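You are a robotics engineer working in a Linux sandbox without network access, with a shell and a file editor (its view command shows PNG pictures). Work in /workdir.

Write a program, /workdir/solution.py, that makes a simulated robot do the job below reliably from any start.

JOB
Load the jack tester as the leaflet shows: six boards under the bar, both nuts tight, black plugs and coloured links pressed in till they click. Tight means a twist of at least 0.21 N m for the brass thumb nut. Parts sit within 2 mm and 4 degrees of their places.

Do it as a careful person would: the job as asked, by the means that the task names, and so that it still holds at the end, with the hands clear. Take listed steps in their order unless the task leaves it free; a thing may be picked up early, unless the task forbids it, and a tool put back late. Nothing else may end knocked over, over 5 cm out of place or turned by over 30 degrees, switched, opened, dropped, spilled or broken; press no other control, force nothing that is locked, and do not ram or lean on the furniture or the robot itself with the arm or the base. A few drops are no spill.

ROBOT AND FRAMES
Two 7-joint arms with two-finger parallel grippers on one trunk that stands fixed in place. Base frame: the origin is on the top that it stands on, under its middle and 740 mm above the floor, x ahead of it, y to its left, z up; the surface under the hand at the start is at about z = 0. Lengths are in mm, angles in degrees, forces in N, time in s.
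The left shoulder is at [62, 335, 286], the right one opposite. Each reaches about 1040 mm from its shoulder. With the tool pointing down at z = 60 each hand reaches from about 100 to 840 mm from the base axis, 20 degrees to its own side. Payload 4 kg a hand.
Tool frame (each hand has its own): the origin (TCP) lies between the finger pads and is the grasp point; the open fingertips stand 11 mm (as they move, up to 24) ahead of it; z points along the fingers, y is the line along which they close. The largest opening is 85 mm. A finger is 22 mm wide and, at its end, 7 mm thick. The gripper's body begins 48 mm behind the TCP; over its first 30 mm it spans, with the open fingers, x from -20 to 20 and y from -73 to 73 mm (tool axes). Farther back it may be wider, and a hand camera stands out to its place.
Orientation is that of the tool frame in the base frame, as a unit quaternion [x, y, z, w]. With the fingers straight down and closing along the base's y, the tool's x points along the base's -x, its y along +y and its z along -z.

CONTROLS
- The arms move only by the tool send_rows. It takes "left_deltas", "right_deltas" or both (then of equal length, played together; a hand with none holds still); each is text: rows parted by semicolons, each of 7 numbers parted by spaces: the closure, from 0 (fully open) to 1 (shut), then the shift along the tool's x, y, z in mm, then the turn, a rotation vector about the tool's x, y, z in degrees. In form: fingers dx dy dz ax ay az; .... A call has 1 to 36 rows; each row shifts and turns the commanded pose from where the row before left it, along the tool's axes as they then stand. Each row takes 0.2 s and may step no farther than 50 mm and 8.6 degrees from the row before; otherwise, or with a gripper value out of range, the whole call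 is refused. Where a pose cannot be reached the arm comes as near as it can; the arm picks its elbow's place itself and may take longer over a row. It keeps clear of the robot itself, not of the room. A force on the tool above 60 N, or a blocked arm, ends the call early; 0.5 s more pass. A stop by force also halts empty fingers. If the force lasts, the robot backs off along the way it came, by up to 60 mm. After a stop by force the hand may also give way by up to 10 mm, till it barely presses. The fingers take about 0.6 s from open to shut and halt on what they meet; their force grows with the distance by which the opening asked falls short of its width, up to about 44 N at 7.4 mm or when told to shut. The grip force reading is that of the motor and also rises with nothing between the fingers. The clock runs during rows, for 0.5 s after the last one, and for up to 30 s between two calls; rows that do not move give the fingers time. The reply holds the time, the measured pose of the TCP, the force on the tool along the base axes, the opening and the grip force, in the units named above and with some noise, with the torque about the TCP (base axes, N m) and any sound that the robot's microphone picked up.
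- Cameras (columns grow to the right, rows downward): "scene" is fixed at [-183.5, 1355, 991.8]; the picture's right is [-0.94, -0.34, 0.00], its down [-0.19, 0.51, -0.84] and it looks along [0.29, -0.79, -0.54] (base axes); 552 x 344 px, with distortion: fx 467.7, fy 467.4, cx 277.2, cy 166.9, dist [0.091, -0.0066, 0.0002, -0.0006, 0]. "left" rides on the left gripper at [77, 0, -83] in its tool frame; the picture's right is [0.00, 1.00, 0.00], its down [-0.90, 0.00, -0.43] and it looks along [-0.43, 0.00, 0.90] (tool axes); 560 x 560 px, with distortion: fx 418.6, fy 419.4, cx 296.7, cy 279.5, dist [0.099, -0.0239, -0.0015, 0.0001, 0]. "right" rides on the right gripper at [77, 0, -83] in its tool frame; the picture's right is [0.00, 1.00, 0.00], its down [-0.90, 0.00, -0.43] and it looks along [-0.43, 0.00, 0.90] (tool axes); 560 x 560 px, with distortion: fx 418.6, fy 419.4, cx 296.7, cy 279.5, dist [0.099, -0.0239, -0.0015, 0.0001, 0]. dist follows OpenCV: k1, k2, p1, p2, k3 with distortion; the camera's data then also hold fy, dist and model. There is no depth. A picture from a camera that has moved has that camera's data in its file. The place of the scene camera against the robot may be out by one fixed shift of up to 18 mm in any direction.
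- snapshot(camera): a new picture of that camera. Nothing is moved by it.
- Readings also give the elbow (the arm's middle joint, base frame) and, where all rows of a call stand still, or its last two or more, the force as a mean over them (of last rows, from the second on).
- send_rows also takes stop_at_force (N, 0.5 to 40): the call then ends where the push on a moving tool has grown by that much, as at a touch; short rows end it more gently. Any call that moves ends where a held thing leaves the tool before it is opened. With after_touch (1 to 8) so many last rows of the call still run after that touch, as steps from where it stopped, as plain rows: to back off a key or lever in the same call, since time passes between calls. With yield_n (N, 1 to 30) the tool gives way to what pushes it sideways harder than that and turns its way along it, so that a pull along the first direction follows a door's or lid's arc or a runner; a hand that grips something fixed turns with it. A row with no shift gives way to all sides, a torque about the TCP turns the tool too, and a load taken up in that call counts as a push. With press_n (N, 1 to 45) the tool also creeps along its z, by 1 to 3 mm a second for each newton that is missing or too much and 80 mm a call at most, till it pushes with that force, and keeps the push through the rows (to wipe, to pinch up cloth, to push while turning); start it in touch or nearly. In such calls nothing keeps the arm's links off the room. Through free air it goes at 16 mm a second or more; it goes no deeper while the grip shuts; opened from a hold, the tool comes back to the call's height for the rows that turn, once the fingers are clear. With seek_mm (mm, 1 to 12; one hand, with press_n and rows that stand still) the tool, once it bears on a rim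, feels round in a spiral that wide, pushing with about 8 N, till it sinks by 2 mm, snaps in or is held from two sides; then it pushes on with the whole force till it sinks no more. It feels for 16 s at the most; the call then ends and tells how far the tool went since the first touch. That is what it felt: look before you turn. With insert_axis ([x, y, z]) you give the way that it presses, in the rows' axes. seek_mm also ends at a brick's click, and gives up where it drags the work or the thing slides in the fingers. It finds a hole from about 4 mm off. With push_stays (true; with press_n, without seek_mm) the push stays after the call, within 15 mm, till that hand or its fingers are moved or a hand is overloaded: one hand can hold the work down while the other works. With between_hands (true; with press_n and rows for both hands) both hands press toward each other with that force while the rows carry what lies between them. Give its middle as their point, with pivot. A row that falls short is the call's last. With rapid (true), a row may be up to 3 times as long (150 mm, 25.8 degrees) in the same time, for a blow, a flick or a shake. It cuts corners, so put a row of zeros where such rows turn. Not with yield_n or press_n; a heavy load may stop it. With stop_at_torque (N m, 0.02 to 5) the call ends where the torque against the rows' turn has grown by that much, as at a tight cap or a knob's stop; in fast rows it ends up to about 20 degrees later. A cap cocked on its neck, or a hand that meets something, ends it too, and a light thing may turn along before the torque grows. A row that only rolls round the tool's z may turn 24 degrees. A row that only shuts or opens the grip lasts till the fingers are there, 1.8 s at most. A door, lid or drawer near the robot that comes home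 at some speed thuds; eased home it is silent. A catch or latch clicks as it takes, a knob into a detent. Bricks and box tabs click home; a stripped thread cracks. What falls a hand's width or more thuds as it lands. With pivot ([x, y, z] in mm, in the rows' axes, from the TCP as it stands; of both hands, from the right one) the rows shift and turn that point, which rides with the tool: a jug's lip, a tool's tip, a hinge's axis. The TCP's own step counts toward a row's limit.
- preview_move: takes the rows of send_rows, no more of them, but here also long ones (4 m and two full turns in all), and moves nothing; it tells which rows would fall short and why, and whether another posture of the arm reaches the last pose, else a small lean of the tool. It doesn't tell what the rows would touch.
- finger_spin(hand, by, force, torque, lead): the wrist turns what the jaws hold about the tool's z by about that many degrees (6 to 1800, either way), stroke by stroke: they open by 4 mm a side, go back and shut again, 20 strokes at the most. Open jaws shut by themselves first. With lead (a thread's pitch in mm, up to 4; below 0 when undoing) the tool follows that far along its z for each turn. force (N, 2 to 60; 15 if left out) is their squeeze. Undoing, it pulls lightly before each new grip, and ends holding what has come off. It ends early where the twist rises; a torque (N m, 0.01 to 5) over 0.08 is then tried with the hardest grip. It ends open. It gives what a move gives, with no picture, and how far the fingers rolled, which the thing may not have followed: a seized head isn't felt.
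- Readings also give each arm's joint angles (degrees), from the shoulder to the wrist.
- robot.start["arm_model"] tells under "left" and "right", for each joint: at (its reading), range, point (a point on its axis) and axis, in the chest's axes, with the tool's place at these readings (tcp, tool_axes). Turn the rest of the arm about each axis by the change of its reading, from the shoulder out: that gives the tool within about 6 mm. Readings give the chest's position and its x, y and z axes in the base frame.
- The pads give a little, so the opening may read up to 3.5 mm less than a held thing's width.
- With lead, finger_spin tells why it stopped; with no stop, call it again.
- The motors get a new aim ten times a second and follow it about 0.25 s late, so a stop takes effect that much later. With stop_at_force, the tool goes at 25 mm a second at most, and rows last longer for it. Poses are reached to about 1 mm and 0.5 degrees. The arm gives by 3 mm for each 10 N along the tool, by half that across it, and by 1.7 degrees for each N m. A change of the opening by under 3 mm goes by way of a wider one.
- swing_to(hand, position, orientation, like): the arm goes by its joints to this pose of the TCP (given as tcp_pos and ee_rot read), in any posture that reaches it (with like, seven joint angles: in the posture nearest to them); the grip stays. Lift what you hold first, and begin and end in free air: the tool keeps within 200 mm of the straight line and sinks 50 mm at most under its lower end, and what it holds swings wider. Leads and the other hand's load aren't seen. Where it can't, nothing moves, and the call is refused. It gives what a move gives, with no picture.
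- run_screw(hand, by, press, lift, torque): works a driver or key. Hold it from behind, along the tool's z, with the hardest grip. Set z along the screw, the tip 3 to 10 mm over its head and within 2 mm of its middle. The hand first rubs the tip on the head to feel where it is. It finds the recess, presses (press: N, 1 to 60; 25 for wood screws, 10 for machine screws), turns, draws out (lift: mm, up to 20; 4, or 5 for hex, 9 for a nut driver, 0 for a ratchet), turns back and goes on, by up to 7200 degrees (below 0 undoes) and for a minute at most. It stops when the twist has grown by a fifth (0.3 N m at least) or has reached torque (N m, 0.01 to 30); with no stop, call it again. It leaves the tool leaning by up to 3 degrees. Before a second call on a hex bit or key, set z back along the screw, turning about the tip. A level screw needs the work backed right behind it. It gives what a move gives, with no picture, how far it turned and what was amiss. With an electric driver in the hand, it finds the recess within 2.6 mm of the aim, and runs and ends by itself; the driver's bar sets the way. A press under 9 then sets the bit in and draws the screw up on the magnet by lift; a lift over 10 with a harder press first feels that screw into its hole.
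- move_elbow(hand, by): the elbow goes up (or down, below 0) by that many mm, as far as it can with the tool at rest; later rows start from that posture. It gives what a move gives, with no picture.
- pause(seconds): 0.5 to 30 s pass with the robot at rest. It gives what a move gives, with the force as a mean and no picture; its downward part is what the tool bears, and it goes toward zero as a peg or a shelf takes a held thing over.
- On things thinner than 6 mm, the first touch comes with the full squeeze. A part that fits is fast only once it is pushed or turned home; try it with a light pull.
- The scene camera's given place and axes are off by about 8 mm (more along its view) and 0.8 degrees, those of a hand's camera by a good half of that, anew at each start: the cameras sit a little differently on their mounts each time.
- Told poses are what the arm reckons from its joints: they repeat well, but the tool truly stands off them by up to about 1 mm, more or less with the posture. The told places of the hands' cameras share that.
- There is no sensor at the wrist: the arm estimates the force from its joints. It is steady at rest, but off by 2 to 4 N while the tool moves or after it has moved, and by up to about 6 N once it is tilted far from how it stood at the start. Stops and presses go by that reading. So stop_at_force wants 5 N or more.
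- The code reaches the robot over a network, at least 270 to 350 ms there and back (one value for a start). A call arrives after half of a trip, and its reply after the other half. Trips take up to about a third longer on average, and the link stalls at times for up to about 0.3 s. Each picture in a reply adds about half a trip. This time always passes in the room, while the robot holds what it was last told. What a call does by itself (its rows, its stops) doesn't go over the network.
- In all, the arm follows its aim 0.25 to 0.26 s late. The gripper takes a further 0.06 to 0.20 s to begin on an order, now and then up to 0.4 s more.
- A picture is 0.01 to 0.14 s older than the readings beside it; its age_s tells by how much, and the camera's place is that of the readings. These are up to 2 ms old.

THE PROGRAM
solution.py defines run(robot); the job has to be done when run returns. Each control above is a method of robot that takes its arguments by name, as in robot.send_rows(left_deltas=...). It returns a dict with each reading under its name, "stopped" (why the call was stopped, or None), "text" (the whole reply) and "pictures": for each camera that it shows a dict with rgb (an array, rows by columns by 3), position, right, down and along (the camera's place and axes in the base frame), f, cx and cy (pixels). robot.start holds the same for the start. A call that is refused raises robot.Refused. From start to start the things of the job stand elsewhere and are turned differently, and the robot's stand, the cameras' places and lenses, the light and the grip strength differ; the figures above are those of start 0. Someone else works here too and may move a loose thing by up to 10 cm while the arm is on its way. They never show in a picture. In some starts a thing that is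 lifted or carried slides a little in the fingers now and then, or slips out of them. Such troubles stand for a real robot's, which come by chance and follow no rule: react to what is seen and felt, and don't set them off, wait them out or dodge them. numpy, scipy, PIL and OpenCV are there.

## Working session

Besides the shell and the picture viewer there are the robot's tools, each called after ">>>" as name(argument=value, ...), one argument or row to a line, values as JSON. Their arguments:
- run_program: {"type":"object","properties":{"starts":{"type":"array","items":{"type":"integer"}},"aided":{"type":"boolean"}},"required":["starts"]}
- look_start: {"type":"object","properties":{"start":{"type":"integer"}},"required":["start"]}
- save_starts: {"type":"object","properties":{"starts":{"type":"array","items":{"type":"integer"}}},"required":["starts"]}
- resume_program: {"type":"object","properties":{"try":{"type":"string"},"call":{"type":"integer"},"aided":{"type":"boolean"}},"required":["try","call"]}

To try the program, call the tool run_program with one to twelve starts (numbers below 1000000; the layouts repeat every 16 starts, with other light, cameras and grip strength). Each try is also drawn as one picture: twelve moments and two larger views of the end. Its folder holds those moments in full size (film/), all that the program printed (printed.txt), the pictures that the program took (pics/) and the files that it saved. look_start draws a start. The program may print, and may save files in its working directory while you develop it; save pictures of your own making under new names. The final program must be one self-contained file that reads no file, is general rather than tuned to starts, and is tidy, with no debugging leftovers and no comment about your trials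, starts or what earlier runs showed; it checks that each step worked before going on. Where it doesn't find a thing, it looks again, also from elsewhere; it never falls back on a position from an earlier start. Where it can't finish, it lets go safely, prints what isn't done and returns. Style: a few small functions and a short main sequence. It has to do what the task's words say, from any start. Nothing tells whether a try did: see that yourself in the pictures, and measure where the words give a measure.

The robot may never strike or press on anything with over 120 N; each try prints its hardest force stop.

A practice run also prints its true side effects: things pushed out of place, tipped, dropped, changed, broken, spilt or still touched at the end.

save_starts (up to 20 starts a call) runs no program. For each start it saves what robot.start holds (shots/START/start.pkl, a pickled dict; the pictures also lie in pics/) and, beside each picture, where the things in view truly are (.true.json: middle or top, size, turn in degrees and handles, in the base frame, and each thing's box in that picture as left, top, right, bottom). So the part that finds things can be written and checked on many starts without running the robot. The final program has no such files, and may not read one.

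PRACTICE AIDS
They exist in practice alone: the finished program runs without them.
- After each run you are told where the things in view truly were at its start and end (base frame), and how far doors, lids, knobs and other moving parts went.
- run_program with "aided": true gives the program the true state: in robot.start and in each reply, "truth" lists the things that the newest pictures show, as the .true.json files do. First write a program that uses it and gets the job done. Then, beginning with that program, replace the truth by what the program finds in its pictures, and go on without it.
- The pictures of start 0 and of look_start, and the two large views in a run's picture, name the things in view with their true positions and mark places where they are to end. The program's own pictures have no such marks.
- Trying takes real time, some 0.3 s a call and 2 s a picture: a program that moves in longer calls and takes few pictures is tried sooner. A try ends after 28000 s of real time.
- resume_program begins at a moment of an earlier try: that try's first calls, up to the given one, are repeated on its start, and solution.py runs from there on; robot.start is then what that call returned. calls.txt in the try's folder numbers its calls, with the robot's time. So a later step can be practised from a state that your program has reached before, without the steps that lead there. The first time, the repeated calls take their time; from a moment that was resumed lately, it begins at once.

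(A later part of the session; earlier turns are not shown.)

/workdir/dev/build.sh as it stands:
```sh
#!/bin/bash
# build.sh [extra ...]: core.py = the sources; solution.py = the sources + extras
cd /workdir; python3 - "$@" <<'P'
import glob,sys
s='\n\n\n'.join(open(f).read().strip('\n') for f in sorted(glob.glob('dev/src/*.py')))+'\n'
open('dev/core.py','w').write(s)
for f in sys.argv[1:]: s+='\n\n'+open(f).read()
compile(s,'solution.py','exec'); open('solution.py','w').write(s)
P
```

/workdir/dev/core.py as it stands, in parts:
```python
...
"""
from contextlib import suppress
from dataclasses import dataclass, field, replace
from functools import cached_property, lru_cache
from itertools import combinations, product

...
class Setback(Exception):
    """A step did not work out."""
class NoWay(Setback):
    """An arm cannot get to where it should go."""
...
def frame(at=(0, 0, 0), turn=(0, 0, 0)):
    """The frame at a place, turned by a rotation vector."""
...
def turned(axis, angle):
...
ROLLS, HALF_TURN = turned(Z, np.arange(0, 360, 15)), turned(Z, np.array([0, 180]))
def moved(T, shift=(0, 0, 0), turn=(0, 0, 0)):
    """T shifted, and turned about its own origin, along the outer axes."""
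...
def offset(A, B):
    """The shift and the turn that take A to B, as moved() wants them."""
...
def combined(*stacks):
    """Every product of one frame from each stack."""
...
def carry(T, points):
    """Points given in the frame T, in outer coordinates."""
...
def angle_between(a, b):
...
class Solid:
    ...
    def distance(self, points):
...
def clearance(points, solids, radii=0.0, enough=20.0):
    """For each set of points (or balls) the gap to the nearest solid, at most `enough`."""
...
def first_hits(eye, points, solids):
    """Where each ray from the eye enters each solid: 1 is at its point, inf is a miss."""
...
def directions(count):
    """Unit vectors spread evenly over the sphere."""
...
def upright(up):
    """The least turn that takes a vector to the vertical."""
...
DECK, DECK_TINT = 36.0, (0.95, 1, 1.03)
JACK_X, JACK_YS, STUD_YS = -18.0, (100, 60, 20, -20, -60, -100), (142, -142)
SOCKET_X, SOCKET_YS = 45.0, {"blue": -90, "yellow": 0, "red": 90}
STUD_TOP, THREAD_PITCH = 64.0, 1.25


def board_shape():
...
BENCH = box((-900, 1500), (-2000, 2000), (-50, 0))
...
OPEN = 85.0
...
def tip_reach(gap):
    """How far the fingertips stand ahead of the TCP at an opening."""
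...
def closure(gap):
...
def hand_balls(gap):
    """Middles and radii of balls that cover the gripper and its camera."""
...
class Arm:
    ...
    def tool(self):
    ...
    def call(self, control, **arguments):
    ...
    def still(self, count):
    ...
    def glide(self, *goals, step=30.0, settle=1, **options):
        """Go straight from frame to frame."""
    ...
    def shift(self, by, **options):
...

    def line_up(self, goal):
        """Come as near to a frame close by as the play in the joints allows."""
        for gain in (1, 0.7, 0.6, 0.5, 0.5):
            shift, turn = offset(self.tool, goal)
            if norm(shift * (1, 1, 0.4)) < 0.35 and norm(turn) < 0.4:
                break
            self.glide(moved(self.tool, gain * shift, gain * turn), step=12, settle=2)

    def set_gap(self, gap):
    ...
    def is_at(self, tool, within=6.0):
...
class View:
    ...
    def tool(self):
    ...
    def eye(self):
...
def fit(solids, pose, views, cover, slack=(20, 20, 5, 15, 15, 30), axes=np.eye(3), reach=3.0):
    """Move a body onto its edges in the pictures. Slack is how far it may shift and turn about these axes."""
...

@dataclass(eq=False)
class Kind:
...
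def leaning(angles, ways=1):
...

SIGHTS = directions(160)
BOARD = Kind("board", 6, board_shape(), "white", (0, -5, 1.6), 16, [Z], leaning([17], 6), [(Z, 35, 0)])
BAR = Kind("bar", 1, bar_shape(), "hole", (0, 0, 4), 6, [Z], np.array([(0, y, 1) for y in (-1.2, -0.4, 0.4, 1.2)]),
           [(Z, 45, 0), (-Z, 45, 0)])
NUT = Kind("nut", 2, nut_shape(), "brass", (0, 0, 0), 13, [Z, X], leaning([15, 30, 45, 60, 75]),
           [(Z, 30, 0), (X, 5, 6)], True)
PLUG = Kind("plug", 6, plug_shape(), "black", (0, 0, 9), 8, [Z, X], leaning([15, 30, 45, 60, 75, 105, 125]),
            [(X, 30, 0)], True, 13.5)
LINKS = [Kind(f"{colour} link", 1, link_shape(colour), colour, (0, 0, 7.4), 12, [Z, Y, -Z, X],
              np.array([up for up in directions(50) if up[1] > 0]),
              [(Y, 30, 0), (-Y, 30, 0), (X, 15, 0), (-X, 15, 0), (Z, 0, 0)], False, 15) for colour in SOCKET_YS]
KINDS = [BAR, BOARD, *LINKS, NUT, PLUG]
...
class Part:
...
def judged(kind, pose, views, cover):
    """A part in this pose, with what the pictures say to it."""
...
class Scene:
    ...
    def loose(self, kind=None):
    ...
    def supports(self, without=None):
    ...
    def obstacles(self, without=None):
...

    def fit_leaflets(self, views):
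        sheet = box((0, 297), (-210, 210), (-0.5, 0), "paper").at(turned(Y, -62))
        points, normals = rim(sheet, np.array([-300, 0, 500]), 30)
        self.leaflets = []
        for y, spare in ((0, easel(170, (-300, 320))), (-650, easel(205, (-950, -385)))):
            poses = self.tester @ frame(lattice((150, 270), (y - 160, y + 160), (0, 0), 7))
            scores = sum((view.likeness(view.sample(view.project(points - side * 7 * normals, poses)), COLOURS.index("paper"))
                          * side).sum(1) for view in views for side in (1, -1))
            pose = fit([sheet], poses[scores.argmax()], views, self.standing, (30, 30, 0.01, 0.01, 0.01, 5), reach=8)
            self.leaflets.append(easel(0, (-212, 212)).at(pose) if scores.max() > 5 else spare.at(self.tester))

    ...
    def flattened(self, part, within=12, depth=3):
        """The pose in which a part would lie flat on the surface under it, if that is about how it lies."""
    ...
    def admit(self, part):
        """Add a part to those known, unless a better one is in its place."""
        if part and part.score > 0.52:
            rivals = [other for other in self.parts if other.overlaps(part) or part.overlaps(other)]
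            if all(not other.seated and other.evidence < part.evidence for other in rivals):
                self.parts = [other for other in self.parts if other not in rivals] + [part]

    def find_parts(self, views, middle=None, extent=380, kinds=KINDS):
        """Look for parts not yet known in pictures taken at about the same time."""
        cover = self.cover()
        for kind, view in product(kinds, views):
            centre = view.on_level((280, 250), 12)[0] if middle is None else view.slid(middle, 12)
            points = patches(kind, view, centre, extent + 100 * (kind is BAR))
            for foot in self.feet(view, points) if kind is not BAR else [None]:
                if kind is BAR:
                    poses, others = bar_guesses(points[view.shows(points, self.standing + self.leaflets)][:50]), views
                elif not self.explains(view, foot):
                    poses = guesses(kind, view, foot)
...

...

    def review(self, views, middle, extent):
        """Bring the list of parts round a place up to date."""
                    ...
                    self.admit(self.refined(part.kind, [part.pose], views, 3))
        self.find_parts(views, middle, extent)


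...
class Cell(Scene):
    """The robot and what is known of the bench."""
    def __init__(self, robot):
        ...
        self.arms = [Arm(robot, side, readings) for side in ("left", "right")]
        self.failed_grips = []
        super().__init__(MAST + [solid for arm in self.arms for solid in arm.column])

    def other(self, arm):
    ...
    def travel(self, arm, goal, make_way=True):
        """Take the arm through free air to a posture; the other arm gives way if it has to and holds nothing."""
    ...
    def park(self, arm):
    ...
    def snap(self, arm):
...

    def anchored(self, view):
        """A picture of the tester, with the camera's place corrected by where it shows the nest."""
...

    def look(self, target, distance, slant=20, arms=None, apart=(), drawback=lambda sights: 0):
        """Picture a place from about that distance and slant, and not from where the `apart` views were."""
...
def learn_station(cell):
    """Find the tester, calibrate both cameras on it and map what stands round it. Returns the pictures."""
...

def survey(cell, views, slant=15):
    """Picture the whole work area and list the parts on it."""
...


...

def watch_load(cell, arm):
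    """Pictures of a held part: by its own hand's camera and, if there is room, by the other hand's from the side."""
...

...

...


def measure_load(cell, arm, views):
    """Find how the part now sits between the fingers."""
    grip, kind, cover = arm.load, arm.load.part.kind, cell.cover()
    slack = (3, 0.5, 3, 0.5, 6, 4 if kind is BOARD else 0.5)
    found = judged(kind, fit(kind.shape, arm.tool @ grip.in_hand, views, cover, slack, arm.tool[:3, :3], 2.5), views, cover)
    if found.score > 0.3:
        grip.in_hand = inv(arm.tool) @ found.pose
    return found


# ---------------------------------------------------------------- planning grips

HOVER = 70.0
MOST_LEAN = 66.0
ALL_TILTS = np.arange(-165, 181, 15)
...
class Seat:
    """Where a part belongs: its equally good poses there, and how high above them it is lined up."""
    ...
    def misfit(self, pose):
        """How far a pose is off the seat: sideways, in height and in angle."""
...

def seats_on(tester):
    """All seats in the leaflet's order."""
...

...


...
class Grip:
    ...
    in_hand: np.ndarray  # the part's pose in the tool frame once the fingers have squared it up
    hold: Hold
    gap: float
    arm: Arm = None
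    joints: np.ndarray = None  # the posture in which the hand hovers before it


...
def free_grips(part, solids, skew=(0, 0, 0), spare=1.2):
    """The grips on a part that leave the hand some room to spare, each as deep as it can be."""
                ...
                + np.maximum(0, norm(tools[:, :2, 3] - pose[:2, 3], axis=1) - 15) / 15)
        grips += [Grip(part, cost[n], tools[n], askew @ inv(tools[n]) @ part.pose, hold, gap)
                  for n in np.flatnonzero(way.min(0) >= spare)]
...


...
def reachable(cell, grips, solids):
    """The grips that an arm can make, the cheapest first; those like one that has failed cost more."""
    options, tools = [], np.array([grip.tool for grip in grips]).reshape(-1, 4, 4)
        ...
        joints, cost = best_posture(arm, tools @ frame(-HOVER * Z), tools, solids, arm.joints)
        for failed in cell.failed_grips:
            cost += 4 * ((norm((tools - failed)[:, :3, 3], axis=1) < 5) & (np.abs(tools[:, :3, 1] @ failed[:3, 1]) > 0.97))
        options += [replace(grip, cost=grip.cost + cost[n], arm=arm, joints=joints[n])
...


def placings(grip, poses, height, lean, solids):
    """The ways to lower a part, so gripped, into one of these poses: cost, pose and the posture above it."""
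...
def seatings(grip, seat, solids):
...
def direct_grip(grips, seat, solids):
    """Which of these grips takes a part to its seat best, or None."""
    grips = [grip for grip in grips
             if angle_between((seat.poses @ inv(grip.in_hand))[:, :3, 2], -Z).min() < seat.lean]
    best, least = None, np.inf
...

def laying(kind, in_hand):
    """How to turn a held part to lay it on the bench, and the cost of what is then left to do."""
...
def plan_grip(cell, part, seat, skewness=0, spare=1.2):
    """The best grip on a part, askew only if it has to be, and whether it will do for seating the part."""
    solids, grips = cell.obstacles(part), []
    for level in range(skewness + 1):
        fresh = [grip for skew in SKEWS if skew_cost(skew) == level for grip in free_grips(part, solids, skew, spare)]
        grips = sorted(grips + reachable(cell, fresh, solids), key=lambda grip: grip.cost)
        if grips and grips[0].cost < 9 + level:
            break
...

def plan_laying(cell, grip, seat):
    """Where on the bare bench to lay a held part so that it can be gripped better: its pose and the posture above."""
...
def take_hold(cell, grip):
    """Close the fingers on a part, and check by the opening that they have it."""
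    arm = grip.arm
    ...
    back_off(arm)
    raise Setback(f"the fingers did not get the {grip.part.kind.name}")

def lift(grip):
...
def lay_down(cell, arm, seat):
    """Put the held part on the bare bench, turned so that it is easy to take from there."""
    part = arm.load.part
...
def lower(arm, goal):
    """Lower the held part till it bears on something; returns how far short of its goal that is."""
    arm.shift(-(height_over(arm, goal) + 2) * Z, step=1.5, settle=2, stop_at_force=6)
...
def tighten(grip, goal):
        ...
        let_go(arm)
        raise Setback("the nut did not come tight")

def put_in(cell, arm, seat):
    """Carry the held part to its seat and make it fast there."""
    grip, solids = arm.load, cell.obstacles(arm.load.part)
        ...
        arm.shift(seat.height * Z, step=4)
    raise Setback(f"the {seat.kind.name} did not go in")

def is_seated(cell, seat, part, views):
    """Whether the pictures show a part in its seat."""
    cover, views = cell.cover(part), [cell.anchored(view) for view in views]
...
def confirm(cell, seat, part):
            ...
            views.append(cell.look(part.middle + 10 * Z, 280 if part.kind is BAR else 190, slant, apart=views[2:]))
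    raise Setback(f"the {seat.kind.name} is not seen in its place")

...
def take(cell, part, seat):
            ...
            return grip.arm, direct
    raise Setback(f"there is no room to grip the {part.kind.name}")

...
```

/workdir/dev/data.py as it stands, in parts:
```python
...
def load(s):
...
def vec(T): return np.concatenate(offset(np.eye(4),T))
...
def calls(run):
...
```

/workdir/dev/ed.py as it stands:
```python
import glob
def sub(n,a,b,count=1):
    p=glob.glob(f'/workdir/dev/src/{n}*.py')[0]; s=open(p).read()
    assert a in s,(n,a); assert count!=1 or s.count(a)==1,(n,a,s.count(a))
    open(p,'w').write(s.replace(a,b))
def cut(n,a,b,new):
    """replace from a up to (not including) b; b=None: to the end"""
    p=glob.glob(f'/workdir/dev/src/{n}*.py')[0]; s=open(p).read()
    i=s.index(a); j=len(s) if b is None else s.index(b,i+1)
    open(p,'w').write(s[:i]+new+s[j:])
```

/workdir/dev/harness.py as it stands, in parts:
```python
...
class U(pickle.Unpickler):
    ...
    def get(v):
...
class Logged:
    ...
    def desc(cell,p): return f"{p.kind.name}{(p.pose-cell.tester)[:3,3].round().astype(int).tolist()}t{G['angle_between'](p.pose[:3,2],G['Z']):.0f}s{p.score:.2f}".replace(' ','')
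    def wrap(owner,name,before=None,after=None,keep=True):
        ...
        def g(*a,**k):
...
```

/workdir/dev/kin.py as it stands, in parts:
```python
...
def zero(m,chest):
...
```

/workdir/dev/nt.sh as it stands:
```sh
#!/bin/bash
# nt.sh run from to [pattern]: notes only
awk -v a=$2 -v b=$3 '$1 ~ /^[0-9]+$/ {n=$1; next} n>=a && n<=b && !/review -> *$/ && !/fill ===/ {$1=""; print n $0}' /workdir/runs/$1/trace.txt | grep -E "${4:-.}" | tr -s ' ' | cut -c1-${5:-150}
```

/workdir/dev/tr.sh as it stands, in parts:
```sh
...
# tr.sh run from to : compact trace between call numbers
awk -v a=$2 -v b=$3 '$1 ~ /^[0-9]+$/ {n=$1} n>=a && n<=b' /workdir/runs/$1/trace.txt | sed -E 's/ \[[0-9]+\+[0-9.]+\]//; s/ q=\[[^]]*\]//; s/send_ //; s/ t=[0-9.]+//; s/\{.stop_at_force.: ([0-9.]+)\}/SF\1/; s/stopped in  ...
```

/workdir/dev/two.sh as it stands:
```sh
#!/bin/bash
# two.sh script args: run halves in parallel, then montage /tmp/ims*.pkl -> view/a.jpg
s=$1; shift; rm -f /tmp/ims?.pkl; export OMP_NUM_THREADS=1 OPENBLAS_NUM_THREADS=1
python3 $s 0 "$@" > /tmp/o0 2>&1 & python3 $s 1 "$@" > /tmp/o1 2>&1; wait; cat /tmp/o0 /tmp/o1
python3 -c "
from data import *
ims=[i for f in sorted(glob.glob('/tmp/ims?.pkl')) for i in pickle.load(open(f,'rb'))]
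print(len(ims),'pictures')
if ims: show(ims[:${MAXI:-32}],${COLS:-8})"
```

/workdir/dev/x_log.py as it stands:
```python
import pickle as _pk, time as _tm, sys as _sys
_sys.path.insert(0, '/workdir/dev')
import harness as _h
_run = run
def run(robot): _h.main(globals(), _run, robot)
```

>>> run_program(
  starts=[78,11],
  aided=true,
)

```text
start 78: the program ran to its end; ended at 139 s after 52 calls; force stops 0; side effects: none; picture: runs/013_start78/film.png
truly, at the start (base frame, mm): jack board middle [172.0, 901.0, 9.0], turned 77.0 degrees; jack board middle [127.0, 660.0, 9.0], turned -70.0 degrees; jack board middle [438.0, 887.0, 9.0], turned -175.0 degrees; jack board middle [141.0, 725.0, 9.0], turned 116.0 degrees; jack board middle [464.0, 734.0, 9.0], turned -1.0 degrees; jack board middle [295.0, 750.0, 15.0], turned -14.0 degrees; clamp bar middle [455.0, 495.0, 21.0], turned -90.0 degrees; brass thumb nut middle [209.0, 219.0, 11.0], turned -16.0 degrees; brass thumb nut middle [267.0, 159.0, 8.0], turned -113.0 degrees; black test plug middle [165.0, 559.0, 7.0], turned 84.0 degrees; black test plug middle [63.0, 223.0, 7.0], turned -38.0 degrees; black test plug middle [462.0, 251.0, 7.0], turned -62.0 degrees; black test plug middle [382.0, 318.0, 7.0], turned 97.0 degrees; black test plug middle [443.0, 122.0, 7.0], turned -63.0 degrees; black test plug middle [320.0, 197.0, 25.0], turned -100.0 degrees; yellow link plug middle [128.0, 251.0, 20.0], turned -103.0 degrees
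truly, at the end (base frame, mm): jack board middle [172.0, 901.0, 9.0], turned 77.0 degrees; jack board middle [127.0, 660.0, 9.0], turned -70.0 degrees; jack board middle [438.0, 887.0, 9.0], turned -175.0 degrees; jack board middle [141.0, 725.0, 9.0], turned 116.0 degrees; jack board middle [464.0, 734.0, 9.0], turned -1.0 degrees; jack board middle [295.0, 750.0, 15.0], turned -14.0 degrees; clamp bar middle [455.0, 495.0, 21.0], turned -90.0 degrees; brass thumb nut middle [209.0, 219.0, 11.0], turned -16.0 degrees; brass thumb nut middle [267.0, 159.0, 8.0], turned -113.0 degrees; black test plug middle [165.0, 559.0, 7.0], turned 84.0 degrees; black test plug middle [63.0, 223.0, 7.0], turned -38.0 degrees; black test plug middle [462.0, 251.0, 7.0], turned -62.0 degrees; black test plug middle [382.0, 318.0, 7.0], turned 97.0 degrees; black test plug middle [443.0, 122.0, 7.0], turned -63.0 degrees; black test plug middle [351.0, 197.0, 25.0], turned -105.0 degrees; yellow link plug middle [128.0, 251.0, 20.0], turned -103.0 degrees
real 89 s, cpu 4 s

start 11: the program ran to its end; ended at 140 s after 51 calls; force stops 0; side effects: none; picture: runs/013_start11/film.png
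truly, at the start (base frame, mm): jack board middle [401.0, 620.0, 14.0], turned -72.0 degrees; jack board middle [329.0, 486.0, 14.0], turned -92.0 degrees; jack board middle [325.0, 697.0, 9.0], turned 152.0 degrees; jack board middle [182.0, 363.0, 9.0], turned 140.0 degrees; jack board middle [90.0, 646.0, 9.0], turned -130.0 degrees; jack board middle [111.0, 488.0, 9.0], turned -101.0 degrees; clamp bar middle [485.0, 133.0, 7.0], turned -89.0 degrees; brass thumb nut middle [442.0, -60.0, 8.0], turned -80.0 degrees; brass thumb nut middle [175.0, -16.0, 8.0], turned -135.0 degrees; black test plug middle [225.0, 189.0, 7.0], turned -159.0 degrees; black test plug middle [260.0, -3.0, 25.0], turned 80.0 degrees; black test plug middle [278.0, 115.0, 7.0], turned 112.0 degrees; black test plug middle [442.0, 126.0, 6.0], turned 51.0 degrees; black test plug middle [414.0, 258.0, 8.0], turned 56.0 degrees; red link plug middle [194.0, 61.0, 7.0], turned 108.0 degrees; yellow link plug middle [155.0, 191.0, 20.0], turned -140.0 degrees
truly, at the end (base frame, mm): jack board middle [182.0, 363.0, 9.0], turned 140.0 degrees; jack board middle [90.0, 646.0, 9.0], turned -130.0 degrees; clamp bar middle [485.0, 133.0, 7.0], turned -89.0 degrees; brass thumb nut middle [442.0, -60.0, 8.0], turned -80.0 degrees; brass thumb nut middle [175.0, -16.0, 8.0], turned -135.0 degrees; black test plug middle [225.0, 189.0, 7.0], turned -159.0 degrees; black test plug middle [251.0, -61.0, 11.0], turned 174.0 degrees; black test plug middle [278.0, 115.0, 7.0], turned 112.0 degrees; black test plug middle [104.0, 13.0, 7.0], turned 15.0 degrees; black test plug middle [442.0, 126.0, 6.0], turned 51.0 degrees; black test plug middle [414.0, 258.0, 8.0], turned 56.0 degrees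; red link plug middle [194.0, 61.0, 7.0], turned 108.0 degrees; yellow link plug middle [155.0, 191.0, 20.0], turned -140.0 degrees; steel axle middle [260.0, -97.0, 22.0], turned -90.0 degrees; long black pawl middle [319.0, -88.0, 19.0], turned -50.0 degrees; steel axle middle [260.0, -139.0, 22.0], turned -90.0 degrees
real 88 s, cpu 3 s
```

```bash
cd /workdir/dev; for s in 78 11; do ./nt.sh 013_start$s 0 999 'LOG|take_hold'; done
```

```text
25 take_hold right w13 gap23 cost0.5 tilt0 skew[0. 0.] at[320.4 196.9 44.2]
33 LOG None [ 3.9 2. 0. -0.7 1.5 0.8] F [-20.8 -2.4 6.8] gap 12.4 plug [3. 0. 0.]
35 LOG None [ 7.8 1.3 0.1 -0.7 1.7 0.7] F [-21.3 -2.6 5.3] gap 12.4 plug [7. 0. 0.]
37 LOG None [10.6 1.2 0.4 0.3 2.6 0.5] F [-24.7 -1.2 5.3] gap 12.4 plug [ 9. -1. 0.]
39 LOG None [14.7 1.8 1.5 -0.5 1.9 0.5] F [-22.3 -3.7 7.4] gap 12.4 plug [14. 0. 0.]
41 LOG None [14.7 1.8 1.5 -0.5 1.9 0.5] F [-22.4 -4.3 7.3] gap 12.4 plug [14. 0. 0.]
43 LOG None [14.8 1.8 1.5 -0.5 1.9 0.5] F [-23.4 -3.8 7.6] gap 12.4 plug [14. 0. 0.]
45 LOG None [14.8 1.8 1.5 -0.5 1.9 0.5] F [-21.6 -3.4 6.7] gap 12.4 plug [14. 0. 0.]
47 LOG None [14.8 1.8 1.5 -0.5 1.9 0.5] F [-21.3 -2.8 5.7] gap 12.4 plug [14. 0. 0.]
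49 LOG lift [32.1 -0.3 30.3 -0.1 -0.1 -0.2] F [ 0.2 0.2 -0.2] gap 12.4 plug [32. -2. 28.]
24 take_hold right w13 gap23 cost1.0 tilt0 skew[0. 0.] at[259.9 -2.9 44.2]
32 LOG None [-3.4 4.3 2.5 1. -1.5 -0.6] F [24. 4.5 -1.3] gap 12.4 plug [-3. -0. 0.]
34 LOG None [-6.1 4.7 2.5 1.4 -1.7 -0.4] F [20.8 4.1 1.5] gap 12.4 plug [-5. -0. 0.]
36 LOG None [-8.4 5.7 2.9 0.8 -1.8 -0.3] F [18.8 5.9 2.5] gap 12.8 plug [-8. -0. 0.]
38 LOG None [-12. 2.7 2.9 0.6 -2. -0.9] F [22.2 -0.3 5.1] gap 12.8 plug [-11. -0. 0.]
40 LOG None [-12. 2.7 2.9 0.6 -2. -0.9] F [22.3 -0.3 5.1] gap 12.8 plug [-11. -0. 0.]
42 LOG None [-12. 2.7 2.9 0.6 -2. -0.9] F [22.3 -0.4 5. ] gap 12.8 plug [-11. -0. 0.]
44 LOG None [-12. 2.7 2.9 0.4 -2. -0.9] F [22.3 -0.4 5.2] gap 12.8 plug [-11. -0. 0.]
46 LOG None [-12. 2.7 2.9 0.4 -2. -0.9] F [22.3 -0.3 5.1] gap 12.8 plug [-11. -0. 0.]
48 LOG lift [-24.5 -0.1 29.4 -0.3 0. -0.2] F [-0.3 1.4 -0.5] gap 12.4 plug [-25. -2. 25.]
```

```bash
cd /workdir/dev
for s in 0 2 6 14; do grep -h " finge " ../runs/010_start$s/trace.txt | head -5 | sed -E 's/ q=\[[^]]*\]//; s/\{[^}]*\}//; s/; the commanded pose is now the measured one//' | cut -c1-300; done; python3 - <<'E'
from data import *
s,c=calls('010_start0')
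r=[r for n,k,r in c if n=='finger_spin'][1]
print({k:v for k,v in r.items() if k not in('text','truth') and not k.startswith(('left_','right_','chest'))})
E
```

```text
284 [611+54.1] finge r  t=653.1 p=[296.8,137.4,86.8] F=[-2.2,1.4,0.9] gap=41.3/0.1 fingers rolled: 890.0 | strokes: 6
290 [673+69.2] finge r  t=731.7 p=[297.5,137.2,83.9] F=[-1.1,1.7,1.1] gap=41.6/0.1 fingers rolled: 900.0 | strokes: 6
296 [753+47.2] finge r  t=787.3 p=[297.5,137.7,82.6] F=[-1.8,1.4,-0.2] gap=41.6/0.0 fingers rolled: 373.0 | strokes: 5 | stopped: the twist at the wrist rose to the torque asked for
353 [881+50.5] finge r  t=991.6 p=[297.4,-146.7,88.9] F=[-0.1,0.9,1.3] gap=41.6/0.0 fingers rolled: 980.0 | strokes: 6
359 [937+64.8] finge r  t=1070.3 p=[297.0,-146.5,85.3] F=[-1.6,1.7,0.4] gap=41.6/0.0 fingers rolled: 900.0 | strokes: 6
400 [825+39.4] finge r  t=944.0 p=[296.1,237.8,87.5] F=[-0.5,0.9,-0.8] gap=41.6/0.0 fingers rolled: 1020.0 | strokes: 6
406 [870+64.4] finge r  t=1022.9 p=[296.4,237.2,84.0] F=[-1.6,1.3,-1.5] gap=41.6/0.0 fingers rolled: 900.0 | strokes: 6
408 [939+65.3] finge r  t=1085.0 p=[296.5,236.0,82.3] F=[0.1,-0.2,-1.7] gap=41.6/0.3 fingers rolled: 540.0 | strokes: 6
410 [1006+68.9] finge r  t=1154.3 p=[296.1,237.7,81.9] F=[-0.6,0.3,-1.5] gap=41.6/0.1 fingers rolled: 720.0 | strokes: 5
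412 [1078+35.9] finge r  t=1195.7 p=[295.5,236.6,79.1] F=[-0.3,0.9,0.2] gap=41.9/0.1 fingers rolled: 187.0 | strokes: 4 | stopped: the twist at the wrist rose to the torque asked for
435 [1067+40.8] finge l  t=1069.6 p=[297.4,137.2,87.1] F=[-0.6,0.4,-0.3] gap=41.6/0.0 fingers rolled: 1010.0 | strokes: 6
441 [1113+54.0] finge l  t=1149.2 p=[297.5,137.1,85.3] F=[2.4,0.2,-0.5] gap=41.6/0.0 fingers rolled: 900.0 | strokes: 6
447 [1178+67.7] finge l  t=1217.3 p=[297.6,136.6,86.4] F=[0.7,-0.3,-0.4] gap=41.6/0.1 fingers rolled: 540.0 | strokes: 6
453 [1257+86.9] finge l  t=1295.1 p=[297.6,137.5,88.1] F=[-0.7,2.4,-1.0] gap=41.6/0.1 fingers rolled: 367.0 | strokes: 7
459 [1361+49.0] finge l  t=1334.5 p=[297.8,136.6,93.3] F=[0.6,0.1,-1.3] gap=0.0/19.9 fingers rolled: 192.0 | strokes: 3 | stopped: the grip shut on nothing
476 [996+39.8] finge l  t=1188.0 p=[296.0,637.1,87.9] F=[0.3,1.5,-0.6] gap=41.6/0.0 fingers rolled: 1030.0 | strokes: 6
482 [1041+54.2] finge l  t=1266.8 p=[296.2,637.1,86.3] F=[1.4,0.4,-0.1] gap=41.6/0.1 fingers rolled: 920.0 | strokes: 6
484 [1097+47.5] finge l  t=1312.6 p=[296.5,636.6,85.2] F=[-0.5,0.4,0.0] gap=41.6/0.2 fingers rolled: 219.0 | strokes: 5 | stopped: the twist at the wrist rose to the torque asked for
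538 [1244+58.7] finge l  t=1505.8 p=[296.7,353.0,89.6] F=[0.9,0.9,-0.4] gap=41.6/0.0 fingers rolled: 850.0 | strokes: 6
544 [1309+53.9] finge l  t=1572.7 p=[296.9,354.5,89.8] F=[0.0,1.2,0.0] gap=41.6/0.1 fingers rolled: 720.0 | strokes: 5
{'stopped': None, 'time': 731.7, 'fingers rolled': 900.0, 'strokes': 6}
```

```bash
cd /workdir/dev; for s in 0 2 5 6 7 8 12 14; do echo -n "$s grip $(grep -o 'gap=27.[0-9]/[0-9.]*' ../runs/010_start$s/trace.txt | head -1): "; grep -h " finge " ../runs/010_start$s/trace.txt | sed -E 's/.*p=\[[^,]*,[^,]*,([^]]*)\].*rolled: ([0-9]*)[^|]*\| strokes: ([0-9]*)/z\1 \2\/\3/; s/ \| stopped: the twist at the wrist rose to the torque asked for/ OK./; s/ \| stopped: / /' | tr '\n' ';' | cut -c1-330; echo; done; ls ../view ../pics | head -30
```

```text
0 grip gap=27.5/44.3: z86.8 890/6;z83.9 900/6;z82.6 373/5 OK.;z88.9 980/6;z85.3 900/6;z84.9 271/4 OK.;

2 grip gap=27.5/23.6: z87.5 1020/6;z84.0 900/6;z82.3 540/6;z81.9 720/5;z79.1 187/4 OK.;z87.1 1030/6;z84.8 910/6;z83.5 254/4 it turns too hard,or the strokes slip,at about 0.29 N m;

5 grip gap=27.6/27.9: z88.4 970/6;z86.0 900/6;z85.8 296/4 OK.;

6 grip gap=27.5/26.5: z87.1 1010/6;z85.3 900/6;z86.4 540/6;z88.1 367/7;z93.3 192/3 the grip shut on nothing;z92.9 1030/6;z93.1 740/5;z93.0 900/6;z92.9 900/6;z93.1 900/6;

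7 grip gap=27.6/32.4: z90.1 900/6;z89.0 890/6;z89.4 415/6 OK.;z87.4 940/6;z85.1 890/6;z84.1 336/4 OK.;

8 grip gap=27.6/38.0: z89.5 790/5;z86.4 900/6;z85.7 490/6 OK.;z89.1 870/6;z88.4 900/6;z88.4 405/5 OK.;

12 grip gap=27.6/28.6: z90.9 920/6;z88.7 900/6;z88.5 395/6 OK.;

14 grip gap=27.6/38.2: z87.9 1030/6;z86.3 920/6;z85.2 219/5 OK.;z89.6 850/6;z89.8 720/5;z93.9 604/5 the grip shut on nothing;

../pics:

../view:
a.jpg
b.jpg
m0.jpg
m1.jpg
m2.jpg
m3.jpg
```

```bash
cd /workdir/dev; cp -r src /tmp/src_bak1; cat > src/80_handle.py <<'E'
# ---------------------------------------------------------------- handling parts

TWIST_ASKED, TWIST_ENOUGH = 0.29, 0.24  # N m; a nut counts as tight from 0.21 on


def back_off(arm):
    arm.glide(arm.tool @ frame(-HOVER * Z), step=15)
    arm.set_gap(OPEN)


def let_go(arm):
    arm.load = None
    arm.set_gap(min(arm.gap + 7, OPEN))
    back_off(arm)


def take_hold(cell, grip):
    """Close the fingers on a part, and check by the opening that they have it."""
    arm = grip.arm
    cell.tried_grips.append(grip.tool)
    arm.set_gap(grip.gap)
    cell.travel(arm, grip.joints)
    arm.line_up(grip.tool @ frame(-40 * Z))
    arm.shift(40 * grip.tool[:3, 2], step=4, stop_at_force=8)
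    if arm.is_at(grip.tool, 3):
        arm.set_gap(0)
        if abs(arm.gap - grip.hold.width) < 2 + (grip.gap - grip.hold.width) / 5:
            return
        arm.set_gap(grip.gap)
    back_off(arm)
    raise Setback(f"the fingers did not get the {grip.part.kind.name}")


def ease_along(arm, way):
    """Push a jammed plug gently sideways till it has reached a hole of the tray, then take the push off."""
    for _ in range(12):
        before = arm.tool
        arm.press(way, 22, 25)
        if offset(before, arm.tool)[0] @ way < 0.4:
            break
    arm.press(way, 1, 15)


def pull_up(arm, height):
    """Lift the held part, or let go of it if it does not come."""
    name = arm.load.part.kind.name
    if arm.shift(15 * Z, step=3, settle=0, stop_at_force=25)["stopped"]:
        let_go(arm)
        raise Setback(f"the {name} does not come free")
    arm.shift((height - 15) * Z, step=12)


def hover(cell, arm, ways):
    """Carry the held part over the first of these placings that the arm can get to; returns the pose there."""
    for _, pose, joints in islice(ways, 6):
        with suppress(NoWay):
            cell.travel(arm, joints)
            return pose
    raise NoWay(f"there is no way to put the {arm.load.part.kind.name} down")


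def lay_down(cell, arm, seat):
    """Put the held part on the bare bench, turned so that it is easy to take from there."""
    part = arm.load.part
    pose = hover(cell, arm, layings(cell, arm.load, seat))
    arm.glide(pose @ inv(arm.load.in_hand), step=4, stop_at_force=6)
    let_go(arm)
    part.pose = pose


def height_over(arm, goal):
    return arm.load.part.pose[2, 3] - goal[2, 3]


def lower(arm, goal):
    """Lower the held part till it bears on something; returns how far short of its goal that is."""
    arm.shift(-(height_over(arm, goal) + 2) * Z, step=1.5, settle=2, stop_at_force=6)
    return height_over(arm, goal)


def wiggle(arm):
    """Move the held part round in small circles while bearing down on it lightly."""
    angles, swing = np.arange(0, 720, 45), 20 / np.ptp(arm.load.part.kind.points[:, 0]) + 0.5
    shifts = 1.5 * turned(Z, angles)[:, :3, 0] - np.outer(1 + angles / 180, Z)
    arm.glide(*moved(arm.tool, shifts, np.outer(swing * np.sin(np.radians(1.5 * angles)), Z)), moved(arm.tool, -5 * Z), settle=2)


def set_in(arm, goal):
    """Let a board down into its pocket, or the bar over the studs and jacks."""
    height = np.inf
    while height - lower(arm, goal) > 2:
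        height = height_over(arm, goal)
        if height > 0.6:
            wiggle(arm)
        if height_over(arm, goal) < 1.5:
            return True
        arm.shift(6 * Z, step=3)
    return False


def click_in(arm, goal):
    """Press a plug into its socket till it snaps in."""
    arm.sounds = []
    if lower(arm, goal) < 18:
        arm.press(-Z, 24, 2, seek_mm=3)
    return "snap" in arm.sounds


def screw_on(arm, goal):
    if not 4 < lower(arm, goal) < 11:
        return False
    tighten(arm, moved(arm.tool, -height_over(arm, goal) * Z))
    return True


def tighten(arm, tool):
    """Spin a nut down its stud till the twist is high enough. The tool frame is where it holds the tight nut."""
    arm.load = None
    for _ in range(9):
        verdict = arm.call("finger_spin", hand=arm.side, by=600, force=20, torque=TWIST_ASKED, lead=THREAD_PITCH)["stopped"] or ""
        arm.fingers = closure(arm.gap)
        if "torque asked" in verdict or any(float(twist) >= TWIST_ENOUGH for twist in re.findall(r"([\d.]+) N m", verdict)):
            return
        if arm.gap < 20:
            break
        arm.line_up(frame(tool[:3, 3]) @ upright(-arm.tool[:3, 2]) @ frame(-arm.tool[:3, 3]) @ arm.tool)
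    raise Setback("the nut did not come tight")


def put_in(cell, arm, seat):
    """Carry the held part to its seat and make it fast there."""
    grip, solids = arm.load, cell.obstacles(arm.load.part)
    fasten = {BOARD: set_in, BAR: set_in, NUT: screw_on}.get(seat.kind, click_in)
    for _ in range(3):
        goal = hover(cell, arm, seatings(replace(grip, joints=arm.joints), seat, solids))
        planned = goal @ inv(grip.in_hand)
        measure_load(cell, arm, watch_load(cell, arm))
        if norm(offset(planned, goal @ inv(grip.in_hand))) > 8:
            continue
        if seat.kind is NUT:
            cell.park(cell.other(arm))
        arm.line_up(moved(goal, seat.height * Z) @ inv(grip.in_hand))
        if fasten(arm, goal):
            grip.part.pose = goal
            return let_go(arm)
        pull_up(arm, seat.height + 15)
    raise Setback(f"the {seat.kind.name} did not go in")


def is_seated(cell, seat, part, views):
    """Whether the pictures show a part in its seat."""
    cover, views = cell.cover(part), [cell.anchored(view) for view in views]
    found = judged(part.kind, fit(part.kind.shape, part.pose, views, cover, (2, 2, 2, 3, 3, 5)), views, cover)
    return found.score > 0.4 and (seat.misfit(found.pose) < (1.5, 1.9, 4)).all()


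def confirm(cell, seat, part, views):
    """Check that a part is in its seat, from other sides too if these pictures leave doubt."""
    seat.part, part.seated, closer = None, False, []
    for slant in (35, 50, None):
        if is_seated(cell, seat, part, closer[-2:] or views):
            seat.part, part.seated = part, True
            return
        for _ in range(2 if slant else 0):
            closer.append(cell.look(part.middle + 10 * Z, 280 if part.kind is BAR else 190, slant, apart=closer))
    raise Setback(f"the {seat.kind.name} is not seen in its place")
E
cat > src/90_job.py <<'E'
# ---------------------------------------------------------------- the job

def choose(cell, seat):
    """The loose part that is easiest to take to a seat. One that lies on the tester is in the way and goes first."""
    def effort(part):
        grip, direct = plan_grip(cell, part, seat)
        tries = sum(norm(tool[:3, 3] - part.middle) < 40 for tool in cell.tried_grips)
        on_tester = cell.fixtures[0].distance(part.middle * (1, 1, 0) + Z) < 0
        return (grip.cost if grip else 20) + 8 * (not direct) + 30 * max(0, 0.7 - part.score) + 4 * tries - 15 * on_tester

    parts = cell.loose(seat.kind)
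    return min(parts, key=effort) if len(parts) > 1 else parts[0]


def take(cell, part, seat):
    """Pick a part up, or else a neighbour that is in the way. Returns the arm, and whether it can go on to the seat."""
    neighbours = [other for other in cell.loose() if other is not part and norm(other.middle - part.middle) < 70]
    for taken, spare in product([part] + neighbours, (1.2, 0.2)):
        grip, direct = plan_grip(cell, taken, seat, 4, spare)
        if grip:
            take_hold(cell, grip)
            way = cell.way_out(taken)
            if way.any():
                ease_along(grip.arm, way)
            grip.arm.load = grip
            pull_up(grip.arm, 55)
            return grip.arm, direct
    cell.tried_grips.append(part.pose)
    raise Setback(f"there is no room to grip the {part.kind.name}")


def retighten(cell, nut, seat):
    """Take hold of a nut that is already on its stud, and turn it till it is tight."""
    nut.pose = seat.poses[0]
    grip, direct = plan_grip(cell, nut, seat)
    if not direct:
        raise Setback("there is no room to turn the nut")
    take_hold(cell, grip)
    cell.park(cell.other(grip.arm))
    tighten(grip.arm, grip.tool)
    let_go(grip.arm)


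def fill(cell, seats):
    """Bring one part to the first of these seats, by way of the bench where it needs another grip."""
    seat, part = seats[0], choose(cell, seats[0])
    for _ in range(4):
        part = inspect(cell, part)
        under = min(seats, key=lambda seat: seat.misfit(part.pose)[0])
        if part.kind is NUT and (under.misfit(part.pose) < (3, 9, 8)).all():
            retighten(cell, part, under)
            return confirm(cell, under, part, cell.snap_both())
        if (under.misfit(part.pose) < (1.2, 1.2, 2.5)).all():
            return confirm(cell, under, part, part.views)
        arm, direct = take(cell, part, seat)
        if direct:
            put_in(cell, arm, seat)
            return confirm(cell, seat, part, cell.snap_both())
        lay_down(cell, arm, seat)


def empty_hands(cell, seat):
    """Put down whatever is held, and open the fingers."""
    for arm in cell.arms:
        with suppress(Setback):
            if arm.load:
                lay_down(cell, arm, seat)
        with suppress(Setback):
            if arm.load:
                arm.shift(-arm.tool[2, 3] * Z, step=5, stop_at_force=6)
        if arm.fingers:
            let_go(arm)


def audit(cell, seats):
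    """Look the tester over, and check that these parts are still in their seats."""
    views = []
    for y in (-70, 70, 0):
        views.append(cell.look(carry(cell.tester, np.array([(0, y, 55)]))[0], 300, 35, apart=views))
    for seat in seats:
        confirm(cell, seat, seat.part, views)


def do_step(cell, seats):
    """Fill the seats of one step of the leaflet, trying again after setbacks."""
    hunts = {seat.kind: hunting_grounds(cell, seat.kind) for seat in seats}
    for _ in range(3 * len(seats) + 10):
        empty = [seat for seat in seats if not seat.part]
        if empty:
            hunt(cell, empty[0].kind, hunts[empty[0].kind])
        try:
            if not empty:
                return audit(cell, seats)
            fill(cell, [seat for seat in empty if seat.kind is empty[0].kind])
        except Setback as setback:
            print(f"Trying again: {setback}.")
            empty_hands(cell, (empty or seats)[0])
    raise Setback("there were too many setbacks")


def run(robot):
    cell, steps = Cell(robot), []
    try:
        survey(cell, learn_station(cell))
        steps = leaflet_steps(cell.tester)
        for seats in steps:
            do_step(cell, seats)
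        print("The tester is loaded.")
    except Setback as setback:
        missing = [seat.kind.name for seats in steps for seat in seats if not seat.part]
        print(f"Not done, because {setback}:", ", ".join(missing) if steps else "everything")
    for arm in cell.arms:
        with suppress(Setback):
            cell.park(arm)
E
python3 - <<'E'
from ed import *
sub(10,"from contextlib","import re\nfrom contextlib")
sub(10,"import combinations, product","import combinations, islice, product")
sub(20,"STUD_TOP, THREAD_PITCH = 64.0, 1.25\n","STUD_TOP, THREAD_PITCH = 64.0, 1.25\nTRAY_HOLES = np.array(list(product((-65, -23, 17, 36), (-298.5, -258.5, -218.5), [17])))\n")
sub(30,"""    def line_up(self, goal):""",'''    def press(self, way, force, rows, **options):
        return self.play(self.still(rows), press_n=force, insert_axis=(way @ self.tool[:3, :3]).tolist(), **options)

    def line_up(self, goal):''')
sub(50,"""[Z], leaning([17], 6), [(Z, 35, 0)])""","""[Z], np.vstack([leaning([20], 6), TOPPLED]), [(Z, 35, 0)])""")
sub(50,"SIGHTS = directions(160)\n","SIGHTS = directions(160)\nTOPPLED = [(0, 0.56, -0.83), (0, -0.88, -0.46), (0.86, 0, -0.5), (-0.86, 0, -0.5)]  # a board on its jack and one edge\n")
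sub(50,"[Z, X], leaning([15, 30, 45, 60, 75]),","[Z, X, -Z], leaning([15, 30, 45, 60, 75, 120, 150]),")
sub(50,"""    def fit_leaflets(self, views):""",'''    def way_out(self, part):
        """The way to the nearest hole for a plug that stands jammed in the tray beside the holes, else zero."""
        ways = TRAY_HOLES - carry(inv(self.tester) @ part.pose, np.array([(0, 0, -8)]))
        x, y, z = ways[norm(ways, axis=1).argmin()]
        jammed = part.kind is PLUG and part.pose[2, 2] > 0.97 and abs(x) > 2.5 and abs(y) < 4 and abs(z) < 5
        return jammed * np.sign(x) * self.tester[:3, 0]

    def fit_leaflets(self, views):''')
sub(50,'''"""Add a part to those known, unless a better one is in its place."""''','''"""Add a part to those known, unless a better one is in its place. Of too many of a kind the least sure goes."""''')
sub(50,"""if other not in rivals] + [part]
""","""if other not in rivals] + [part]
            if sum(other.kind is part.kind for other in self.parts) > part.kind.count:
                self.parts.remove(min(self.loose(part.kind), key=lambda other: other.evidence))

    def loose_kinds(self):
        return [kind for kind in KINDS if sum(part.seated and part.kind is kind for part in self.parts) < kind.count]
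""")
sub(50,"extent=380, kinds=KINDS):","extent=380, kinds=None):")
sub(50,"in product(kinds, views):","in product(kinds or self.loose_kinds(), views):")
sub(50,"def review(self, views, middle, extent):","def review(self, views, middle, extent, kinds=None):")
sub(50,"self.find_parts(views, middle, extent)","self.find_parts(views, middle, extent, kinds)")
sub(60,"self.failed_grips","self.tried_grips")
sub(60,"""    def anchored(self, view):""","""    def snap_both(self):
        return [self.snap(arm) for arm in self.arms]

    def anchored(self, view):""")
cut(65,"def survey(","def watch_load(",'''def survey(cell, views):
    """Picture the whole work area and list the parts on it."""
    for x, y in ((130, -360), (-180, -360), (-180, -120), (110, -120), (110, 130), (-180, 130), (-160, 380), (110, 380)):
        with suppress(Setback):
            views.append(cell.look(carry(cell.tester, np.array([(x, y, 45)]))[0], 380, 20))
    cell.fit_leaflets(views)
    cell.find_parts(views[::-1])


def look_round(cell, place, distance, extent, slant=30, kinds=None):
    """Look at a place from two sides and update what is known of the parts round it. Returns the pictures."""
    views = []
    for _ in range(2):
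        views.append(cell.look(place, distance, slant, apart=views))
    cell.review(views, place, extent, kinds)
    return views


def hunting_grounds(cell, kind):
    """Places all over the bench, those near a kind's holder first, with a slant for each of three rounds."""
    holder = {BOARD: (0, 260, 0), BAR: (140, 0, 0)}.get(kind, (0, -260, 0))
    places = np.array(list(product((-270, -130, 0, 130, 250), range(-540, 541, 180), [45.0])))
    return product((30, 50, 10), carry(cell.tester, places[np.argsort(norm(places - holder, axis=1))]))


def hunt(cell, kind, grounds):
    """Go on searching the bench from close by till a loose part of this kind is known."""
    while not cell.loose(kind):
        slant, place = next(grounds, (None, None))
        if slant is None:
            raise Setback(f"no loose {kind.name} is in sight")
        with suppress(Setback):
            look_round(cell, place, 260, 140, slant, [kind])


def inspect(cell, part):
    """The part as a close look finds it now; if it is not where it was, it is sought round there."""
    place, (distance, extent) = part.middle, (260, 190) if part.kind is BAR else (170, 90)
    place[2] = 10 + 100 * (1 - first_hits(place * (1, 1, 0) + 100 * Z, place[None] * (1, 1, 0), cell.supports(part)).min())
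    part.score, part.evidence = 0, -np.inf
    try:
        views = look_round(cell, place, distance, extent)
    finally:
        cell.parts = [other for other in cell.parts if other is not part]
    near = [other for other in cell.loose(part.kind) if norm(other.middle - place) < 55 and set(views) & set(other.views)]
    if not near:
        look_round(cell, place, 300, 170, 20)
        raise Setback(f"no {part.kind.name} is where one was expected")
    return min(near, key=lambda other: norm(other.middle - place))


''')
cut(65,"def measure_load(",None,'''def measure_load(cell, arm, views):
    """Find how the part now sits between the fingers: it may have slid or swung, or not have squared up."""
    grip, kind, cover = arm.load, arm.load.part.kind, cell.cover()
    play = 0.5 + norm(offset(np.eye(4), grip.askew)[1])
    pinch = frame((tip_reach(grip.hold.width) - 6) * Z)
    slips = list(pinch @ turned(Y, np.array([0, -14, 14, -30, 30])) @ inv(pinch)) + list(frame([4 * X, -4 * X, 4 * Z]))
    found = [judged(kind, fit(kind.shape, arm.tool @ slip @ grip.in_hand, views, cover,
                              (3, 0.5, 3, play, 6, play + 4 * (kind is BOARD)), arm.tool[:3, :3], 2.5), views, cover)
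             for slip in slips + [inv(grip.askew)] * bool(play > 1)]
    best = max(found, key=lambda part: part.score + 0.08 * (part is found[0]))
    if best.score > 0.3:
        grip.in_hand = inv(arm.tool) @ best.pose
    return best
''')
cut(70,"def seats_on(","@dataclass",'''def leaflet_steps(tester):
    """The seats, step by step in the leaflet's order."""
    def at(x, y, z, yaw, *turns):
        return combined(tester @ frame((x, y, z), yaw * Z), *turns)

    return [[Seat(BOARD, at(JACK_X - 8, y, DECK, -90), 9, 32) for y in JACK_YS],
            [Seat(BAR, at(JACK_X, 0, DECK + 14, 90, HALF_TURN, turned(X, np.array([0, 180]))), 23, 32)],
            [Seat(NUT, at(JACK_X, y, DECK + 25.5, 0, ROLLS), 14, 6) for y in STUD_YS],
            [Seat(PLUG, at(JACK_X, y, DECK + 26.5, 0, ROLLS), 17, MOST_LEAN) for y in JACK_YS],
            [Seat(link, at(SOCKET_X, SOCKET_YS[link.colour], DECK + 6.5, 90, HALF_TURN), 19, MOST_LEAN) for link in LINKS]]


''')
sub(70,"""    hold: Hold
    gap: float
""","""    askew: np.ndarray  # how it moves in the tool frame as they do
    hold: Hold
    gap: float
""")
sub(70,"part.pose, hold, gap)","part.pose, askew, hold, gap)")
sub(70,"those like one that has failed cost more","those like one that was tried before cost more")
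sub(70,"""for failed in cell.failed_grips:
            cost += 4 * ((norm((tools - failed)[:, :3, 3], axis=1) < 5) & (np.abs(tools[:, :3, 1] @ failed[:3, 1]) > 0.97))""",
"""for tried in cell.tried_grips:
            cost += 4 * ((norm((tools - tried)[:, :3, 3], axis=1) < 5) & (np.abs(tools[:, :3, 1] @ tried[:3, 1]) > 0.97))""")
sub(70,"""    grips = [grip for grip in grips
             if angle_between(""","""    grips = [grip for grip in grips if grip.part.kind is seat.kind
             and angle_between(""")
sub(70,"""    solids, grips = cell.obstacles(part), []
""","""    solids, way, grips = cell.obstacles(part), cell.way_out(part), []
""")
sub(70,"""for grip in free_grips(part, solids, skew, spare)]
""","""for grip in free_grips(part, solids, skew, spare)
                 if norm(np.cross(grip.tool[:3, 1], way)) < 0.2]
""")
cut(70,"def plan_laying(",None,'''def layings(cell, grip, seat):
    """Placings of a held part on the bare bench: first those from which it can go straight to its seat."""
    part, second_best = grip.part, []
    solids, attitude = cell.obstacles(part), laying(part.kind, grip.in_hand)[1]
    points, radii = hand_balls(grip.hold.width)
    lowest = min(carry(attitude, part.kind.points)[:, 2].min(),
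                 (carry(attitude @ inv(grip.in_hand), points)[:, 2] - radii).min() - 1)
    spots = carry(cell.tester, np.array(list(product(range(-200, 261, 20), range(-560, 561, 20), [3.0]))))
    room = clearance(spots[:, None], [solid for solid in solids if solid is not BENCH], enough=75)
    worth = room / 10 - norm(spots - grip.arm.tool[:3, 3], axis=1) / 200
    for tried in cell.tried_grips[-4:-1]:
        worth -= 3 * (norm(spots - tried[:3, 3], axis=1) < 60)
    for _ in range(16):
        spot = spots[worth.argmax()]
        worth[norm(spots - spot, axis=1) < 70] = -np.inf
        ways = placings(grip, combined(frame((*spot[:2], -lowest)), ROLLS[::2], attitude), 25, MOST_LEAN, solids)
        ways = [way for way in ways if clearance(carry(way[1], part.kind.points) + Z, solids) > 0]
        second_best += ways[:1]
        for way in ways:
            laid = Part(part.kind, cell.flattened(Part(part.kind, way[1]), 40, 20))
            if part.kind is not seat.kind or (
                    laid.pose is not None and direct_grip(reachable(cell, free_grips(laid, solids), solids), seat, solids)):
                yield way
                break
    yield from second_best
''')
E
cat > hooks.py <<'E'
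wrap(None,'fill',lambda cell,seats:f"=== {seats[0].kind.name} y={(seats[0].poses[0]-cell.tester)[1,3]:.0f}")
wrap(None,'survey',None,lambda res,b,cell,*a:' '.join(desc(cell,p) for p in cell.loose()))
wrap('Scene','find_parts')
wrap('Scene','review',lambda cell,*a:list(cell.parts),lambda res,b,cell,*a:' '.join(['-'+desc(cell,p) for p in b if not any(q.kind is p.kind and norm(q.middle-p.middle)<6 for q in cell.parts)]+['+'+desc(cell,p) for p in cell.parts if not any(q.kind is p.kind and norm(q.middle-p.middle)<6 for q in b)]))
wrap(None,'take',lambda cell,part,seat:desc(cell,part))
wrap(None,'take_hold',lambda cell,g:f"{g.arm.side} w{g.hold.width} gap{g.gap:.0f} cost{g.cost:.1f} tilt{angle_between(g.tool[:3,2],-Z):.0f} skew{vec(g.askew)[[3,5]]} at{g.tool[:3,3]}",keep=False)
wrap(None,'lay_down',lambda cell,arm,seat:'')
wrap(None,'put_in')
wrap(None,'do_step')
wrap(None,'audit',lambda *a:'')
wrap(None,'measure_load',lambda cell,arm,views:arm.load.in_hand,lambda res,b,cell,arm,views:f"{arm.load.part.kind.name} lean{angle_between(arm.tool[:3,2],-Z):.0f} nv{len(views)} s{res.score:.2f} {off(b,inv(arm.tool)@res.pose)}")
wrap(None,'lower',None,lambda res,b,arm,goal:f"{off(goal,arm.load.part.pose)}",keep=False)
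for _n in ('set_in','click_in'): wrap(None,_n,None,lambda res,b,arm,goal:f"{res} {off(goal,arm.load.part.pose)}",keep=False)
wrap('Seat','misfit',None,None,keep=False)
wrap(None,'is_seated',None,lambda res,*a:res)
E
./build.sh dev/x_log.py; python3 -m pyflakes core.py 2>&1 | head; ./two.sh t_vis.py 010
```

```text
python3.13: No module named pyflakes
010_start0 33s 18 MISS [] FALSE [] off []
010_start11 37s 18 MISS [] FALSE [] off []
010_start2 33s 18 MISS [('yellow link', [461, -295, 20])] FALSE [('yellow link', [459, -299, 9], 0.77, 2)] off [('board', 5), ('board', 3)]
010_start5 34s 18 MISS [] FALSE [] off []
010_start7 35s 18 MISS [('board', [272, 203, 15])] FALSE [] off []
010_start10 32s 17 MISS [] FALSE [('blue link', [124, -118, 21], 0.71, 3)] off []
010_start12 35s 17 MISS [] FALSE [('blue link', [312, -501, 5], 0.96, 1)] off [('plug', 5)]
010_start14 31s 18 MISS [] FALSE [] off []
010_start4 38s 17 MISS [('bar', [483, -160, 12])] FALSE [('blue link', [405, -220, 20], 0.92, 3)] off [('red link', 4), ('plug', 6)]
010_start6 40s 18 MISS [] FALSE [] off [('plug', 3), ('plug', 3), ('plug', 3)]
010_start8 32s 18 MISS [] FALSE [] off []
7 pictures
```

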